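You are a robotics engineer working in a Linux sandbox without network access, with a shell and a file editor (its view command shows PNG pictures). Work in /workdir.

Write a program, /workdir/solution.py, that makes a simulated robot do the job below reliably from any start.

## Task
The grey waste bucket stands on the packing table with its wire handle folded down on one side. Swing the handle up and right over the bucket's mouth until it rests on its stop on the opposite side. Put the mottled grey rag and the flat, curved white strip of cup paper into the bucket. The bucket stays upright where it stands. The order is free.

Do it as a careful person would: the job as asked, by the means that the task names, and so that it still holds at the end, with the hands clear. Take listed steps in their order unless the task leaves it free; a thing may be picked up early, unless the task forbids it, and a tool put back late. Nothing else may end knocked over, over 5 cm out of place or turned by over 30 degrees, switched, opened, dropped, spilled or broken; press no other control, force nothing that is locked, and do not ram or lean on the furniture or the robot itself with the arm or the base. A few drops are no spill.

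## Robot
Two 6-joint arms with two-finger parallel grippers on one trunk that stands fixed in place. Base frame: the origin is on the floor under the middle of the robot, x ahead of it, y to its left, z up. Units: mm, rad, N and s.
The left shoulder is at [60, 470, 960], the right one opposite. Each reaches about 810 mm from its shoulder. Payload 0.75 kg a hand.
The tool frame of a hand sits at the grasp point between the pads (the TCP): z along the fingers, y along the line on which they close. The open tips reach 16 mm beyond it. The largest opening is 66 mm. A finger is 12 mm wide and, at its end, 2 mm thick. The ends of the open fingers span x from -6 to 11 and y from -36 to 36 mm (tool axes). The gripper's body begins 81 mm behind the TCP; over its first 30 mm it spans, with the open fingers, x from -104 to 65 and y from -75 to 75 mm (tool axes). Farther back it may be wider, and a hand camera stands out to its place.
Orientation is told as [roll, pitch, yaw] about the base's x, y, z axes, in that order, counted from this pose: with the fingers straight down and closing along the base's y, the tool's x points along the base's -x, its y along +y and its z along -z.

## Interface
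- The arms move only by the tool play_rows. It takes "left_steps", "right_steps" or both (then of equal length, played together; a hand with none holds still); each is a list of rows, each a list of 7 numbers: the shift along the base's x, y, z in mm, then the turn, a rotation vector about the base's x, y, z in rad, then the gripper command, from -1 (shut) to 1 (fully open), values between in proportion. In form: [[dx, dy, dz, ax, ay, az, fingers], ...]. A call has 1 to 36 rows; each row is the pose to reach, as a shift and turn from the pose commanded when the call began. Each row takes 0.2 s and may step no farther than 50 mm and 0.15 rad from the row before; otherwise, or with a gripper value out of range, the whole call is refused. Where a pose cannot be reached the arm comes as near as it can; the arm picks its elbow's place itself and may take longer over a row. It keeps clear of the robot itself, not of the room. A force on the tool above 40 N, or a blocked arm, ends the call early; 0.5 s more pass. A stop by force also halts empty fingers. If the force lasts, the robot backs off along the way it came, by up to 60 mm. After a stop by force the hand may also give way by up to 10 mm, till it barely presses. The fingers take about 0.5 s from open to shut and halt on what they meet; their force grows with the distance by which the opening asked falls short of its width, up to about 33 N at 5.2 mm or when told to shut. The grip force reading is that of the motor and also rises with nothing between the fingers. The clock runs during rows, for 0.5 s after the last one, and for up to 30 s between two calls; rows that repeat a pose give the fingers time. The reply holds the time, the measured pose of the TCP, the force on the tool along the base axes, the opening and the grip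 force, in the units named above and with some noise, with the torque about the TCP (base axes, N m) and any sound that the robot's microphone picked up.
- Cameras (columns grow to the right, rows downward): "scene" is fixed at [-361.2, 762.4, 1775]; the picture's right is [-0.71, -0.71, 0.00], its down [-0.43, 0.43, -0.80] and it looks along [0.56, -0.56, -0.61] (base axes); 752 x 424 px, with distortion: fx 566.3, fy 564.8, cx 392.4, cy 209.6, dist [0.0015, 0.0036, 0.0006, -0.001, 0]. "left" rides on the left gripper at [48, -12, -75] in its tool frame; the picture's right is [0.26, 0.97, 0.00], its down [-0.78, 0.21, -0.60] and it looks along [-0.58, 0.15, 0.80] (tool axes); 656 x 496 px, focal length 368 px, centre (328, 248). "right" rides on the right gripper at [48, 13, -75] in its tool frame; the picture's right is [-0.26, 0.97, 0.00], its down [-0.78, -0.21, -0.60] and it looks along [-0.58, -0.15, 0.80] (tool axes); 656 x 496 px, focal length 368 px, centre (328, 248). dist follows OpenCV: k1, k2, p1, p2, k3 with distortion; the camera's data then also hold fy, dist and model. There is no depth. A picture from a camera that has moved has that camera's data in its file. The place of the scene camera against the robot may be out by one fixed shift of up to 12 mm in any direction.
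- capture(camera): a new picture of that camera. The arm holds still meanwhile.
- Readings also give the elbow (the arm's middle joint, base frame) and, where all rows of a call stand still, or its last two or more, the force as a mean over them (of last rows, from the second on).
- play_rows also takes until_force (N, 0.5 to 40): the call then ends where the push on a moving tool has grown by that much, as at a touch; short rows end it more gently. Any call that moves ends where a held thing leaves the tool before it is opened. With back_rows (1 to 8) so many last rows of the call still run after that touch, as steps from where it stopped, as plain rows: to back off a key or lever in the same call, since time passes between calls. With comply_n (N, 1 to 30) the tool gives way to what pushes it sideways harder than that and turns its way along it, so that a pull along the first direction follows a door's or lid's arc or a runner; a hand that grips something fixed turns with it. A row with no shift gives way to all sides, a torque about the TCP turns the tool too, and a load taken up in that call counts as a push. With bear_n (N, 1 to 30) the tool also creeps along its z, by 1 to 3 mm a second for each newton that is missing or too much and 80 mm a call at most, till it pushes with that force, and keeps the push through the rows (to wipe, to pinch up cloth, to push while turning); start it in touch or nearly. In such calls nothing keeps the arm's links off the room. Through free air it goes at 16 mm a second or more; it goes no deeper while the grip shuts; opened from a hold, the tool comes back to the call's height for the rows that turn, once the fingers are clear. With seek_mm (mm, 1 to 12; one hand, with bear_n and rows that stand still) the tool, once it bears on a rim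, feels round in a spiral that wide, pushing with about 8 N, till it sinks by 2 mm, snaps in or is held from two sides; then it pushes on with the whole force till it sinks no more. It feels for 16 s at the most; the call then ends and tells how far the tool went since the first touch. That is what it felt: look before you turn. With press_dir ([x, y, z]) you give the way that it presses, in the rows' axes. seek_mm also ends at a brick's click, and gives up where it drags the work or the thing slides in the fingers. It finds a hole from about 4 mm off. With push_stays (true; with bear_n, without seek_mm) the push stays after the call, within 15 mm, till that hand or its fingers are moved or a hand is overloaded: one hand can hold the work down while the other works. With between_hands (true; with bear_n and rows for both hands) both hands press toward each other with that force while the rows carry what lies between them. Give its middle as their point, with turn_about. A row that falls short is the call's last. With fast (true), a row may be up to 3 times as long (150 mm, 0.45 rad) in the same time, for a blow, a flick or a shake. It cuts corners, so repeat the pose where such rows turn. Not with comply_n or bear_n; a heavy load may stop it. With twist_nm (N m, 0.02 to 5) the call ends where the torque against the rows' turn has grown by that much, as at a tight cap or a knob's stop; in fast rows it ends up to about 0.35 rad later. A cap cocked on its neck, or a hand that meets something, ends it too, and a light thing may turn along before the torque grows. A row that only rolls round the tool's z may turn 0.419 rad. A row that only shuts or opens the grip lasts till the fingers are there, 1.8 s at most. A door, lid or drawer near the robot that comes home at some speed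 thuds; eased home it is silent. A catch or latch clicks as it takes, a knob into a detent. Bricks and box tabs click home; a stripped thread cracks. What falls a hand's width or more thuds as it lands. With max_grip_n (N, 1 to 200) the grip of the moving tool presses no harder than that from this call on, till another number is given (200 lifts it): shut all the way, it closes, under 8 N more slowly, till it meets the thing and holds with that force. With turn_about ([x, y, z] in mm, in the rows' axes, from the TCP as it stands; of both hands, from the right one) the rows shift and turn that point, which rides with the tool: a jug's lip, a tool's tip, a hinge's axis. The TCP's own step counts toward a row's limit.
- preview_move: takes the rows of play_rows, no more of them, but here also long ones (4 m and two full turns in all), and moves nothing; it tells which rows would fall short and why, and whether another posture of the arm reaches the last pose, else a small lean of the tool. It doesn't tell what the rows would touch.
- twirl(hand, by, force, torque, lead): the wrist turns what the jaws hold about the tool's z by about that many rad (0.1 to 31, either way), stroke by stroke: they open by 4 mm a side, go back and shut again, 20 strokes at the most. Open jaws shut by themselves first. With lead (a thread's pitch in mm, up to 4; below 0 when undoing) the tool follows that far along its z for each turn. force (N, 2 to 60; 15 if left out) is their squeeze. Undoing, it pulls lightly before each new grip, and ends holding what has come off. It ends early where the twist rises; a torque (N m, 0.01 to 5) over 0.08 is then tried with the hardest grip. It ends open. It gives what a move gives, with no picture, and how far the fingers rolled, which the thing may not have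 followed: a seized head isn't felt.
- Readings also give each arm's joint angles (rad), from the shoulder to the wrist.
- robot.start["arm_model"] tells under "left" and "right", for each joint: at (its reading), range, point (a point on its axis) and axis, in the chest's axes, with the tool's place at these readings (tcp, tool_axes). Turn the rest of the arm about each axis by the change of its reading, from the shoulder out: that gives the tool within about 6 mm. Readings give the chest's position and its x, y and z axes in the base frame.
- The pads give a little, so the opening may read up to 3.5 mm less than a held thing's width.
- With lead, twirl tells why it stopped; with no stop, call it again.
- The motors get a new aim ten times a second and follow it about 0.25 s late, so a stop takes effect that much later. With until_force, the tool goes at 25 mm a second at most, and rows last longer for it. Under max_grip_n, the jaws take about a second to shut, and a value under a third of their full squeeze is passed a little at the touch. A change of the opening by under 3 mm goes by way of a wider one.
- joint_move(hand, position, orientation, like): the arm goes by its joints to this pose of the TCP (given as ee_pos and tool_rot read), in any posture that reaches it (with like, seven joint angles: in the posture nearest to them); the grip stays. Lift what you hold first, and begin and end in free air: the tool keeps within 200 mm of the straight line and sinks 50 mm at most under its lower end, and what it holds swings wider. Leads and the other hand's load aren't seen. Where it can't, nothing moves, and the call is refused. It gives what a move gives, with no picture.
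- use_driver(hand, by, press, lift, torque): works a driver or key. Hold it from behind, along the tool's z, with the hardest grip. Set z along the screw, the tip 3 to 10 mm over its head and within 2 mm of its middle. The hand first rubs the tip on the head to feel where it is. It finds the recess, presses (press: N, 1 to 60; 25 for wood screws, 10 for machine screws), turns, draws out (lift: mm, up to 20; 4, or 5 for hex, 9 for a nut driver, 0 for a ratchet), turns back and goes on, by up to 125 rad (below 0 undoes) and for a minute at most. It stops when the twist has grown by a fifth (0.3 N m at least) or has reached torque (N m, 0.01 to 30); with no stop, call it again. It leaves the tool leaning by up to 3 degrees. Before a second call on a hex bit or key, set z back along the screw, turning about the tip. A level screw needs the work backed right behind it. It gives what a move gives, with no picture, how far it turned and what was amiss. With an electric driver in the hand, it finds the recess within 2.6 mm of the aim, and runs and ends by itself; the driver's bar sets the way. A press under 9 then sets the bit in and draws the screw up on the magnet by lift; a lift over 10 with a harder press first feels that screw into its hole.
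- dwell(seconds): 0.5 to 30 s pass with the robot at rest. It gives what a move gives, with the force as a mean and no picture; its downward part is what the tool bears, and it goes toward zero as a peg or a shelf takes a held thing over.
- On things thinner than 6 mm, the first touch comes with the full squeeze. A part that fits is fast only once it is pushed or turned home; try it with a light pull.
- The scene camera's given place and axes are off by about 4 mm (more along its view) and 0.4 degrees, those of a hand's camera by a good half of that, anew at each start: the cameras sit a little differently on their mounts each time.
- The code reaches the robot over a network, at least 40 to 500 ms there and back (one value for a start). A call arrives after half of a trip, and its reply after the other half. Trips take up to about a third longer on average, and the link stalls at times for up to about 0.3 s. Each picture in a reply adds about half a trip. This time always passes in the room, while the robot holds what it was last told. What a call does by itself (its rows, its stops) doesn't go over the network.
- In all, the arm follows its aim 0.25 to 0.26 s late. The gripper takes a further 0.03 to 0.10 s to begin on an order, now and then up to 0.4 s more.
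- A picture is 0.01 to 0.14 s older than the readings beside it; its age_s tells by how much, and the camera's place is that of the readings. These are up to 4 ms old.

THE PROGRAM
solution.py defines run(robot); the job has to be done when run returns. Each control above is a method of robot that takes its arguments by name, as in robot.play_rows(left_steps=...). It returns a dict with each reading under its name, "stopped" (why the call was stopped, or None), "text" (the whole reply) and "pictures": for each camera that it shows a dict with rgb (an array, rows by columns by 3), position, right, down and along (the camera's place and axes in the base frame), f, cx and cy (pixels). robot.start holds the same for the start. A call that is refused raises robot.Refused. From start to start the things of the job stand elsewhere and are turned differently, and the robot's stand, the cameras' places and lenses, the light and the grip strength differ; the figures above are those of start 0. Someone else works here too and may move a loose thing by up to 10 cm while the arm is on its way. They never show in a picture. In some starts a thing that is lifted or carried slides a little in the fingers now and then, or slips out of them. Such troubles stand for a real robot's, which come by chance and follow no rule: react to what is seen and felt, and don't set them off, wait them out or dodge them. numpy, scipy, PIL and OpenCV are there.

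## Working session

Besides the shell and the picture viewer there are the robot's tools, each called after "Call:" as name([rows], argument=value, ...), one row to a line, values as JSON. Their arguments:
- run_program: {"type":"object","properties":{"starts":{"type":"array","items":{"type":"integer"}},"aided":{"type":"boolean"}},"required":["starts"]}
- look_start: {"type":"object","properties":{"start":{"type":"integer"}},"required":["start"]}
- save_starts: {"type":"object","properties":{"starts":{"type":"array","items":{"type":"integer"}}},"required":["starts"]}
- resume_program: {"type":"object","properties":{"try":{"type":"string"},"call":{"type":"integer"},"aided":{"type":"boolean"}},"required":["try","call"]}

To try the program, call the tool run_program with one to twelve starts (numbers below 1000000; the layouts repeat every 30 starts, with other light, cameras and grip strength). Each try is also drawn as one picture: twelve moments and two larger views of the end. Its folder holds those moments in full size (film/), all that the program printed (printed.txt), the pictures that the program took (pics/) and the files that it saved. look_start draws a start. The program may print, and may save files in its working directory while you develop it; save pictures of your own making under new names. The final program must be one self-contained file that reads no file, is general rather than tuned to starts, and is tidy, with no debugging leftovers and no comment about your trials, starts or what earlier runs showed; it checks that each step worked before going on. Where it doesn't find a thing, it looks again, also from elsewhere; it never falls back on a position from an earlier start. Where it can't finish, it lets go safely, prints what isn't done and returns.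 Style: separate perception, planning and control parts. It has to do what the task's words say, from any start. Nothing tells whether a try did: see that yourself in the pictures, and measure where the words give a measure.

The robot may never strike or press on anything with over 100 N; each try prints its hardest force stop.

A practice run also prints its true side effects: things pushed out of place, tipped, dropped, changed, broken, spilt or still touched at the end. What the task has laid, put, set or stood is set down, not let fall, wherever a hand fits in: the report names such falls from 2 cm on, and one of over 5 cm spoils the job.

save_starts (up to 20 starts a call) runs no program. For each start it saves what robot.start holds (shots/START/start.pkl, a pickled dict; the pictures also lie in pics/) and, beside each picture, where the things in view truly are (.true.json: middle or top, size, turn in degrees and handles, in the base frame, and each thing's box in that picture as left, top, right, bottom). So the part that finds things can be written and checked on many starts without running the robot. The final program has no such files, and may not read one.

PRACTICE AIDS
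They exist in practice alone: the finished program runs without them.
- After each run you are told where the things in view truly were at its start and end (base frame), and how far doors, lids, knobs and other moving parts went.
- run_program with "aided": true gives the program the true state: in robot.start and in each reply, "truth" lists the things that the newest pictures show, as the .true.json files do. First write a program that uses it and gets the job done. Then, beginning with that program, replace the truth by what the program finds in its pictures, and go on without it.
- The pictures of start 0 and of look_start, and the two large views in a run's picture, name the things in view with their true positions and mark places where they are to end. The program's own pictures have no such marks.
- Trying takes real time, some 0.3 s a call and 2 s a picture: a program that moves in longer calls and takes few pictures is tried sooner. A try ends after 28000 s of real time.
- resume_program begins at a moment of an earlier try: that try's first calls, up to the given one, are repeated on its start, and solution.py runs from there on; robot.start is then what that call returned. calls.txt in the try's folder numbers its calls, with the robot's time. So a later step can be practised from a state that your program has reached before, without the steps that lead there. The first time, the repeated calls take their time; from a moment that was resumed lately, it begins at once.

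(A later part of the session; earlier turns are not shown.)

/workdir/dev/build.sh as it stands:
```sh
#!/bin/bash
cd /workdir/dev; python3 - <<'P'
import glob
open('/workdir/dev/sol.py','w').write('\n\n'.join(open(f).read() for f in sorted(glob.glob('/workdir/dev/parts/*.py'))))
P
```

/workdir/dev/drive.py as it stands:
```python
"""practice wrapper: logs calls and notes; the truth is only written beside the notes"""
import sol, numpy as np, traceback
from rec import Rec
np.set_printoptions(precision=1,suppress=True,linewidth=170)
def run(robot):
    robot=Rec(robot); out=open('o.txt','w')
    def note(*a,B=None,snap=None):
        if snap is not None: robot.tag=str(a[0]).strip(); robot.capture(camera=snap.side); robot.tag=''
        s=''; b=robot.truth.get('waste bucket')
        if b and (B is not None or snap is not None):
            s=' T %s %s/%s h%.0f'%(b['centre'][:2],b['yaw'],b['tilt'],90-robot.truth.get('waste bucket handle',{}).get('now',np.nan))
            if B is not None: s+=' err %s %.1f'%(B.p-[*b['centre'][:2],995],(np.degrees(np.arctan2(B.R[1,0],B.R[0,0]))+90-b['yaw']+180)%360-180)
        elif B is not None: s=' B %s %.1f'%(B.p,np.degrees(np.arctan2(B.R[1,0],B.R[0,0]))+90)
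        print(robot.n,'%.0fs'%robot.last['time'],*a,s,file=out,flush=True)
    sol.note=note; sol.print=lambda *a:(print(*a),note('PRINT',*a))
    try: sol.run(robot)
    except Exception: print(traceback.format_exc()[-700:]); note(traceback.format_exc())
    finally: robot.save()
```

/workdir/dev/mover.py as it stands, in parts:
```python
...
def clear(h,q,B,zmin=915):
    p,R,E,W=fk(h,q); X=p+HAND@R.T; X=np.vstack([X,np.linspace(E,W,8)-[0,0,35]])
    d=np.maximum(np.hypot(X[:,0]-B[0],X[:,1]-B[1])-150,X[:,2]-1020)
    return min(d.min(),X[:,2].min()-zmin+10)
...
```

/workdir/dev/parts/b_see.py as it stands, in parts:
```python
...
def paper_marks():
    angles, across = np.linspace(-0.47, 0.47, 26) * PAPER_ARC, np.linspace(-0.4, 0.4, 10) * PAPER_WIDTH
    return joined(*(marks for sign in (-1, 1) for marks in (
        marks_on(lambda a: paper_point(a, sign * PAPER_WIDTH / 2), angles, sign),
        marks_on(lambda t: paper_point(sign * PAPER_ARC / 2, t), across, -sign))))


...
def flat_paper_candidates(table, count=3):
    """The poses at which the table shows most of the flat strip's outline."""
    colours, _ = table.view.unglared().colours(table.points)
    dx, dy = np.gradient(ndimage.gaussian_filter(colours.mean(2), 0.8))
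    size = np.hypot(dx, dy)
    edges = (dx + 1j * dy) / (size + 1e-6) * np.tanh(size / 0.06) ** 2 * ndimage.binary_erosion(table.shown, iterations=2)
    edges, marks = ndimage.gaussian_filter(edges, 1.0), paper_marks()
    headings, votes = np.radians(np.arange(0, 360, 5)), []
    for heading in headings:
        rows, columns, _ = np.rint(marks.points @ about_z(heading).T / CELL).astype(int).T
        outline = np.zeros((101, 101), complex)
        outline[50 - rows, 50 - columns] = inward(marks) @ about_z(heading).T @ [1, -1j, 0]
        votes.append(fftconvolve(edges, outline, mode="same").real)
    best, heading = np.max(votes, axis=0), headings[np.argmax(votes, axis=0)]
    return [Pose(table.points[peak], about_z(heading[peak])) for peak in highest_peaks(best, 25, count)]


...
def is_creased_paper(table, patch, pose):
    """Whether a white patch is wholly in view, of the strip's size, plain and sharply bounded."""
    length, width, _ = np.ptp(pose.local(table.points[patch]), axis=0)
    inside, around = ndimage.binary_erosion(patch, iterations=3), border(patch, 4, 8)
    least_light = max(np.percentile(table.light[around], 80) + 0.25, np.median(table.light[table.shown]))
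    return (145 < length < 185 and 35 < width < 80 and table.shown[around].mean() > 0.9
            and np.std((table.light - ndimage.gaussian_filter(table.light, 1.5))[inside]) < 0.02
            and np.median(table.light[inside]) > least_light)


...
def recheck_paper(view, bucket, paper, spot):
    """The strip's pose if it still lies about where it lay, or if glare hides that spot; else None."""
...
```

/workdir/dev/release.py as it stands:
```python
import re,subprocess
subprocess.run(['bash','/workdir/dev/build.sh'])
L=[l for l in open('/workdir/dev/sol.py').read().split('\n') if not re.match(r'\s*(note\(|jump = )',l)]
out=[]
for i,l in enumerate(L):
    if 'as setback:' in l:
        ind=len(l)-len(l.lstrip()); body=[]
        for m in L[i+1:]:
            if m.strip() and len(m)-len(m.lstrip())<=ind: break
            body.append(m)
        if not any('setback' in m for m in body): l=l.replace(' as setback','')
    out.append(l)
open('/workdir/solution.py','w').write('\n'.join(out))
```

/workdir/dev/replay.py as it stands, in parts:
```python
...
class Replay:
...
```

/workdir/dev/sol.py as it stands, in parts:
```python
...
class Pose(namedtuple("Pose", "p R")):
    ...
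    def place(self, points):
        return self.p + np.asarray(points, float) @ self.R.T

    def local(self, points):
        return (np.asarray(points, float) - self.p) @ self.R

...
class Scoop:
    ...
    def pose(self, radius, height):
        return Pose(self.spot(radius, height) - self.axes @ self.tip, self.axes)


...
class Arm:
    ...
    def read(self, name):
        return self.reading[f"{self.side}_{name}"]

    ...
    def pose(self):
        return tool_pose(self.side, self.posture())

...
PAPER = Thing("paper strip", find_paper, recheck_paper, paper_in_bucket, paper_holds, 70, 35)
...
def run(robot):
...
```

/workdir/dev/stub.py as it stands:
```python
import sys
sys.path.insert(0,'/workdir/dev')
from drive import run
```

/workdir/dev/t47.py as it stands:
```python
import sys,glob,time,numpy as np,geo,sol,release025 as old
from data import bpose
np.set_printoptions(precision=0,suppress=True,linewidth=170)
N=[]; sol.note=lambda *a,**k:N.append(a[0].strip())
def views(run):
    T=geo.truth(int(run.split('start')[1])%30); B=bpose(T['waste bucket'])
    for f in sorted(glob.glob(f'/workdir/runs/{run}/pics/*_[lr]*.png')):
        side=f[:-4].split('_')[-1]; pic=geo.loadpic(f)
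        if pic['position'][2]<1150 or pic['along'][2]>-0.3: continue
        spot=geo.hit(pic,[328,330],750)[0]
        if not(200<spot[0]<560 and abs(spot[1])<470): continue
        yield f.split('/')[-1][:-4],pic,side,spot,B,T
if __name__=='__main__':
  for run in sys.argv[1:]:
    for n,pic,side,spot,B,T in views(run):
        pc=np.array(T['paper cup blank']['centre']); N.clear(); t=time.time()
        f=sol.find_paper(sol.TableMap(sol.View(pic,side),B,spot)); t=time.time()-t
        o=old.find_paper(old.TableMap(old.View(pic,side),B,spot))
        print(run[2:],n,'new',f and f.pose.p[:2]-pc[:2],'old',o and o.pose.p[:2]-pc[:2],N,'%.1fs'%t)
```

```bash
cd /workdir/dev; python3 - <<'E'
p='parts/b_see.py'; s=open(p).read()
s=s.replace('''    least_light = max(np.percentile(table.light[around], 80) + 0.25, np.median(table.light[table.shown]))
''','''    background = max(np.percentile(table.light[around], 80), np.median(table.light[table.shown]))
''').replace("np.median(table.light[inside]) > least_light)","np.median(table.light[inside]) > background + 0.25)")
s=s.replace('''    edges = (dx + 1j * dy) / (size + 1e-6) * np.tanh(size / 0.06) ** 2 * ndimage.binary_erosion(table.shown, iterations=2)
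    edges, marks = ndimage.gaussian_filter(edges, 1.0), paper_marks()
    headings, votes = np.radians(np.arange(0, 360, 5)), []
''','''    strength = np.tanh(size / 0.06) ** 2 * ndimage.binary_erosion(table.shown, iterations=2)
    edges = ndimage.gaussian_filter((dx + 1j * dy) / (size + 1e-6) * strength, 1.0)
    marks, headings, votes = paper_marks(), np.radians(np.arange(0, 360, 5)), []
''')
open(p,'w').write(s)
E
bash build.sh; python3 t47.py 025_start309 | grep 057; python3 t47.py 012_start65 | grep -v "new None old None" | cut -c1-120
cat > t54.py <<'E'
# close-up recheck: old against new, on the same calibrated views, by replaying logged runs
import sys,os,pickle,numpy as np,sol,release025 as old
from replay import Replay
from multiprocessing import Pool
np.set_printoptions(precision=1,suppress=True)
def go(run):
    out=[]; N=[]
    sol.note=lambda *a,**k:N.append(str(a[0]).strip()); sol.print=lambda *a:None
    def both(view,bucket,paper,spot):
        N.clear(); a=sol.recheck_paper(view,bucket,paper,spot); b=old.recheck_paper(view,bucket,paper,spot)
        out.append(('None' if a is None else 'old None' if b is None else '%.1f'%np.linalg.norm(a.place(paper.pose.local(spot))-b.place(paper.pose.local(spot))))+'('+' '.join(n[5:] for n in N)+')'); return a
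    sol.PAPER=sol.PAPER._replace(recheck=both)
    try: sol.run(Replay(run))
    except (AssertionError,IndexError,KeyError) as e: out.append('ended '+str(e)[:40])
    print(run,*out,flush=True)
if __name__=='__main__':
    with Pool(2,maxtasksperchild=1) as p: p.map(go,sys.argv[1:],1)
E
time OMP_NUM_THREADS=1 OPENBLAS_NUM_THREADS=1 python3 t54.py $(cd ../runs; ls -d 019_*)
```

```text
5_start309 057_right new None old [-116. -345.] ['flat 0.44 lost 0', 'flat 0.57 lost 0', 'flat 0.33 lost 0', 'flat 0.47 lost 0', 'flat 0.23 lost 0', 'flat 0.29 lost 0', 'flat 0.22 lost 0', 'flat 0.23 lost 0', 'flat 0.46 lost 0', 'flat 0.24 lost 0', 'flat 0.39 lost 0', 'flat 0.28 lost 0', 'flat 0.19 lost 0', 'flat 0.20 lost 0', 'flat 0.49 lost 0', 'flat 0.26 lost 0', 'flat 0.24 lost 0', 'flat 0.40 lost 0', 'flat 0.20 lost 0', 'flat 0.19 lost 0', 'flat 0.21 lost 0'] 2.9s
2_start65 021_left new [ 26. -12.] old [ 25. -12.] ['flat 0.97 lost 0'] 0.6s
2_start65 102_left new [24. -5.] old [23. -5.] ['flat 0.98 lost 0'] 0.6s
2_start65 137_left new [ 64. -22.] old [ 64. -22.] ['flat 0.58 lost 0', 'flat 0.27 lost 0', 'flat 0.39 lost 0', 'flat 0.
2_start65 139_left new [ 68. -11.] old [ 69. -10.] ['flat 0.60 lost 0'] 0.5s
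2_start65 141_left new [ 61. -13.] old [ 61. -13.] ['flat 0.55 lost 0', 'flat 0.37 lost 0', 'flat 0.29 lost 0', 'flat 0.
019_start51 ended ('capture', 'play_rows', 11)
019_start50 ended ('capture', 'play_rows', 12)
019_start52 ended ('capture', 'joint_move', 7)
019_start53 ended ('capture', 'joint_move', 45)
019_start55 ended ('joint_move', 'play_rows', 79)
019_start56 0.4(0.99 lost 0) 0.2(0.99 lost 0) 0.6(0.99 lost 0)
019_start57 0.2(0.98 lost 0) 0.1(1.00 lost 0) 0.2(0.99 lost 0)
019_start58 0.9(0.99 lost 0) 0.4(0.99 lost 0) 0.3(0.98 lost 0)
019_start59 ended ('capture', 'joint_move', 74)
real	0m59.213s
user	1m48.866s
sys	0m5.479s
```

```bash
cd /workdir; cp dev/stub.py solution.py
```

```text
(no output)
```

Call:
run_program(starts=[329], aided=true)

```text
start 329: the program ran to its end; ended at 211 s after 106 calls; force stops 0; side effects: none; picture: runs/027_start329/film.png
truly, at the start (base frame, mm): waste bucket handle middle [508.0, -105.0, 988.0], turned to 93.0 degrees (shut 93.0, open -93.0); cotton rag middle [260.0, -270.0, 753.0], its own corners [[179.0, -219.0, 751.0], [207.0, -357.0, 751.0], [338.0, -318.0, 756.0], [311.0, -184.0, 752.0]], 93% lying open; waste bucket middle [476.0, 24.0, 883.0], turned 14.0 degrees; paper cup blank middle [280.0, 250.0, 750.0], its own corners [[217.0, 285.0, 750.0], [284.0, 178.0, 750.0], [339.0, 188.0, 750.0], [250.0, 330.0, 750.0]], 100% lying open; top cup middle [430.0, -420.0, 876.0], turned -90.0 degrees; top cup middle [425.0, -330.0, 876.0], turned -23.0 degrees; counted cup stack middle [430.0, -420.0, 823.0], turned -90.0 degrees; top cup middle [530.0, -415.0, 876.0], turned 111.0 degrees; counted cup stack middle [425.0, -330.0, 823.0], turned -23.0 degrees; top cup middle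 [435.0, -240.0, 876.0], turned 44.0 degrees; top cup middle [525.0, -320.0, 876.0], turned 178.0 degrees; counted cup stack middle [530.0, -415.0, 823.0], turned 111.0 degrees; cup scale tare button middle [414.0, 365.0, 769.0], slid to -0.0 (shut 0.0, open 2.0); counted cup stack middle [435.0, -240.0, 823.0], turned 44.0 degrees; counted cup stack middle [525.0, -320.0, 823.0], turned 178.0 degrees; top cup middle [635.0, -405.0, 876.0], turned -115.0 degrees
truly, at the end (base frame, mm): waste bucket handle middle [443.0, 154.0, 988.0], turned to -93.0 degrees (shut 93.0, open -93.0); cotton rag middle [510.0, 68.0, 766.0], its own corners [[541.0, 99.0, 760.0], [452.0, 16.0, 759.0], [563.0, 74.0, 766.0], [566.0, 55.0, 755.0]], 38% lying open; waste bucket middle [476.0, 25.0, 883.0], turned 14.0 degrees; paper cup blank middle [493.0, -1.0, 799.0], its own corners [[550.0, -28.0, 829.0], [490.0, 61.0, 771.0], [448.0, 52.0, 755.0], [520.0, -75.0, 829.0]], 86% lying open; top cup middle [430.0, -420.0, 876.0], turned -90.0 degrees; top cup middle [425.0, -330.0, 876.0], turned -23.0 degrees; counted cup stack middle [430.0, -420.0, 823.0], turned -90.0 degrees; top cup middle [530.0, -415.0, 876.0], turned 111.0 degrees; counted cup stack middle [425.0, -330.0, 823.0], turned -23.0 degrees; top cup middle [435.0, -240.0, 876.0], turned 44.0 degrees; top cup middle [525.0, -320.0, 876.0], turned 178.0 degrees; counted cup stack middle [530.0, -415.0, 823.0], turned 111.0 degrees; cup scale tare button middle [414.0, 365.0, 769.0], slid to -0.0 (shut 0.0, open 2.0); counted cup stack middle [435.0, -240.0, 823.0], turned 44.0 degrees; counted cup stack middle [525.0, -320.0, 823.0], turned 178.0 degrees; top cup middle [635.0, -405.0, 876.0], turned -115.0 degrees
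truly, parts that move: waste bucket handle turns from 93 (shut) to -93 (open) degrees: 93 at the start, -93 to 93 on the way, -93 at the end; cup scale tare button slides from 0 (shut) to 2 (open) mm: -0 at the start, -0 to -0 on the way, -0 at the end; sealer arm turns from 24 (shut) to 0 (open) degrees: 24 at the start, 24 to 24 on the way, 24 at the end; sealer timer dial turns from 0 (shut) to 245 (open) degrees: 105 at the start, 105 to 105 on the way, 105 at the end; hand wheel turns from 0 (shut) to 360 (open) degrees: 0 at the start, 0 to 0 on the way, 0 at the end
Done: swing the handle over.
Done: put the rag into the bucket.
Done: put the paper strip into the bucket.
Done: take the hands away.
```

```bash
cd /workdir; grep -v "cal \|lower\|inner" runs/027_start329/o.txt | cut -c1-150 | tail -62; cd dev; python3 release.py; cp ../solution.py release028.py; python3 -m pyflakes ../solution.py 2>&1 | head; awk 'length>120' ../solution.py; grep -n "note(" ../solution.py; diff release025.py release028.py | wc -l
```

```text
4 9s    search 0.73 
4 9s over left [465.1  15.1 991.1]  T [476.0, 24.0] 14.0/0 h-3 err [-10.9  -8.9   0. ] 76.0
4 9s    spout 0.50 
7 17s    search 0.59 
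7 17s over right [470.7  19.3 993.8]  T [476.0, 24.0] 14.0/0 h-3 err [-5.3 -4.7  0. ] -0.2
7 17s    spout 0.66 
9 23s    search 0.62 
9 23s over right [474.4  18.2 993.1]  T [476.0, 24.0] 14.0/0 h-3 err [-1.6 -5.8  0. ] -0.6
9 23s    spout 0.10 
9 23s swing right -1 [40. 40. 24. 56.] 
11 28s sight 0.90 jump [4.  1.9 0.2]  T [476.0, 24.0] 14.0/0 h-3 err [ 0.9 -2.6 -0.7] -0.2
11 28s    handle -3: 0.79 
13 32s sight 0.90 jump [0.4 3.3 1.3]  T [476.0, 24.0] 14.0/0 h-3 err [1.4 0.7 0.3] 0.0
16 36s sight 0.84 jump [-0.7 -0.2  0.4]  T [476.0, 24.0] 14.0/0 h-3 err [0.8 0.8 0.7] 0.1
18 38s sight 0.86 jump [-0.8 -1.1 -0.7]  T [476.0, 24.0] 14.0/0 h-3 err [ 0.1 -0.3 -0. ] 0.2
27 49s sight 0.88 jump [ 0.2 -0.9 -0.7]  T [477.0, 26.0] 13.0/0 h18 err [-0.6 -3.2 -0.7] 1.0
27 49s    handle -3: 0.00 
32 63s sight 0.82 jump [-0.1  1.8  2.1]  T [477.0, 26.0] 13.0/0 h124 err [-0.8 -1.4  1.4] 0.3
39 74s sight 0.87 jump [-0.7 -1.9  0.3]  T [476.0, 25.0] 14.0/0 h183 err [-0.5 -2.4  1.5] -0.9
39 74s    handle 183: 0.93 
39 74s PRINT Done: swing the handle over. 
42 80s    flat 0.93 lost 0 
45 86s    flat 0.39 lost 0 
45 86s    flat 0.39 lost 0 
45 86s    flat 0.32 lost 0 
45 86s    flat 0.39 lost 0 
45 86s    flat 0.21 lost 0 
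45 86s    flat 0.40 lost 0 
45 86s    flat 0.31 lost 0 
45 86s    flat 0.22 lost 0 
45 86s    flat 0.23 lost 0 
45 86s    flat 0.41 lost 0 
45 86s    flat 0.22 lost 0 
45 86s    flat 0.16 lost 0 
45 86s    flat 0.29 lost 0 
46 90s pick rag [ 249.3 -270.9  750. ] [ 283.8 -246.2  766. ] [ 0.  0. -1.] [-0.7  0.7  0. ] 
57 109s    pinch [ 249.3 -270.9  750. ] [-0.8 -1.9 -2.1] 2.1 
58 110s    width 2.1 33.0 
62 120s    carrying 2.1 [ 429.9  -27.3 1171. ]  T [476.0, 25.0] 14.0/0 h183
63 120s    search 0.58 
63 120s over left [473.7  23.3 991.1]  T [476.0, 25.0] 14.0/0 h183 err [-2.3 -1.7  0. ] -0.9
68 130s    deep [500.7  55.5 968. ] [500.6  54.8 972.3] 2.1  T [476.0, 25.0] 14.0/0 h183
73 141s    search 0.66 
73 141s over left [471.3  24.5 992.5]  T [476.0, 25.0] 14.0/0 h183 err [-4.7 -0.5  0. ] -0.9
73 141s    mottles 3444.0 25172.0 
73 141s PRINT Done: put the rag into the bucket. 
75 144s    flat 0.84 lost 6 
76 148s pick paper strip [280.  251.1 760. ] [290.2 232.7 776. ] [ 0.  0. -1.] [-0.9 -0.4  0. ] 
78 150s    flat 0.98 lost 0 
80 152s    flat 0.98 lost 0 
82 155s    flat 0.97 lost 0 
87 168s    pinch [281.6 251.7 750.8] [ 1.6 -3.3  0.1] 3.9 
88 170s    width 3.9 5.8 
92 183s    carrying 1.4 [ 449.8   51.8 1094. ]  T [476.0, 25.0] 14.0/0 h183
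93 183s    search 0.54 
93 183s over right [470.7  25.5 991.8]  T [476.0, 25.0] 14.0/0 h183 err [-5.3  0.5  0. ] -0.9
99 193s    deep [475.5  20.4 920. ] [476.2  21.1 920.1] 1.4  T [476.0, 25.0] 14.0/0 h183
104 205s    search 0.68 
104 205s over left [470.8  25.  992.3]  T [476.0, 25.0] 14.0/0 h183 err [-5.2  0.   0. ] -0.9
104 205s    white 7292.0 
104 205s PRINT Done: put the paper strip into the bucket. 
106 211s PRINT Done: take the hands away. 
python3.13: No module named pyflakes
135
```

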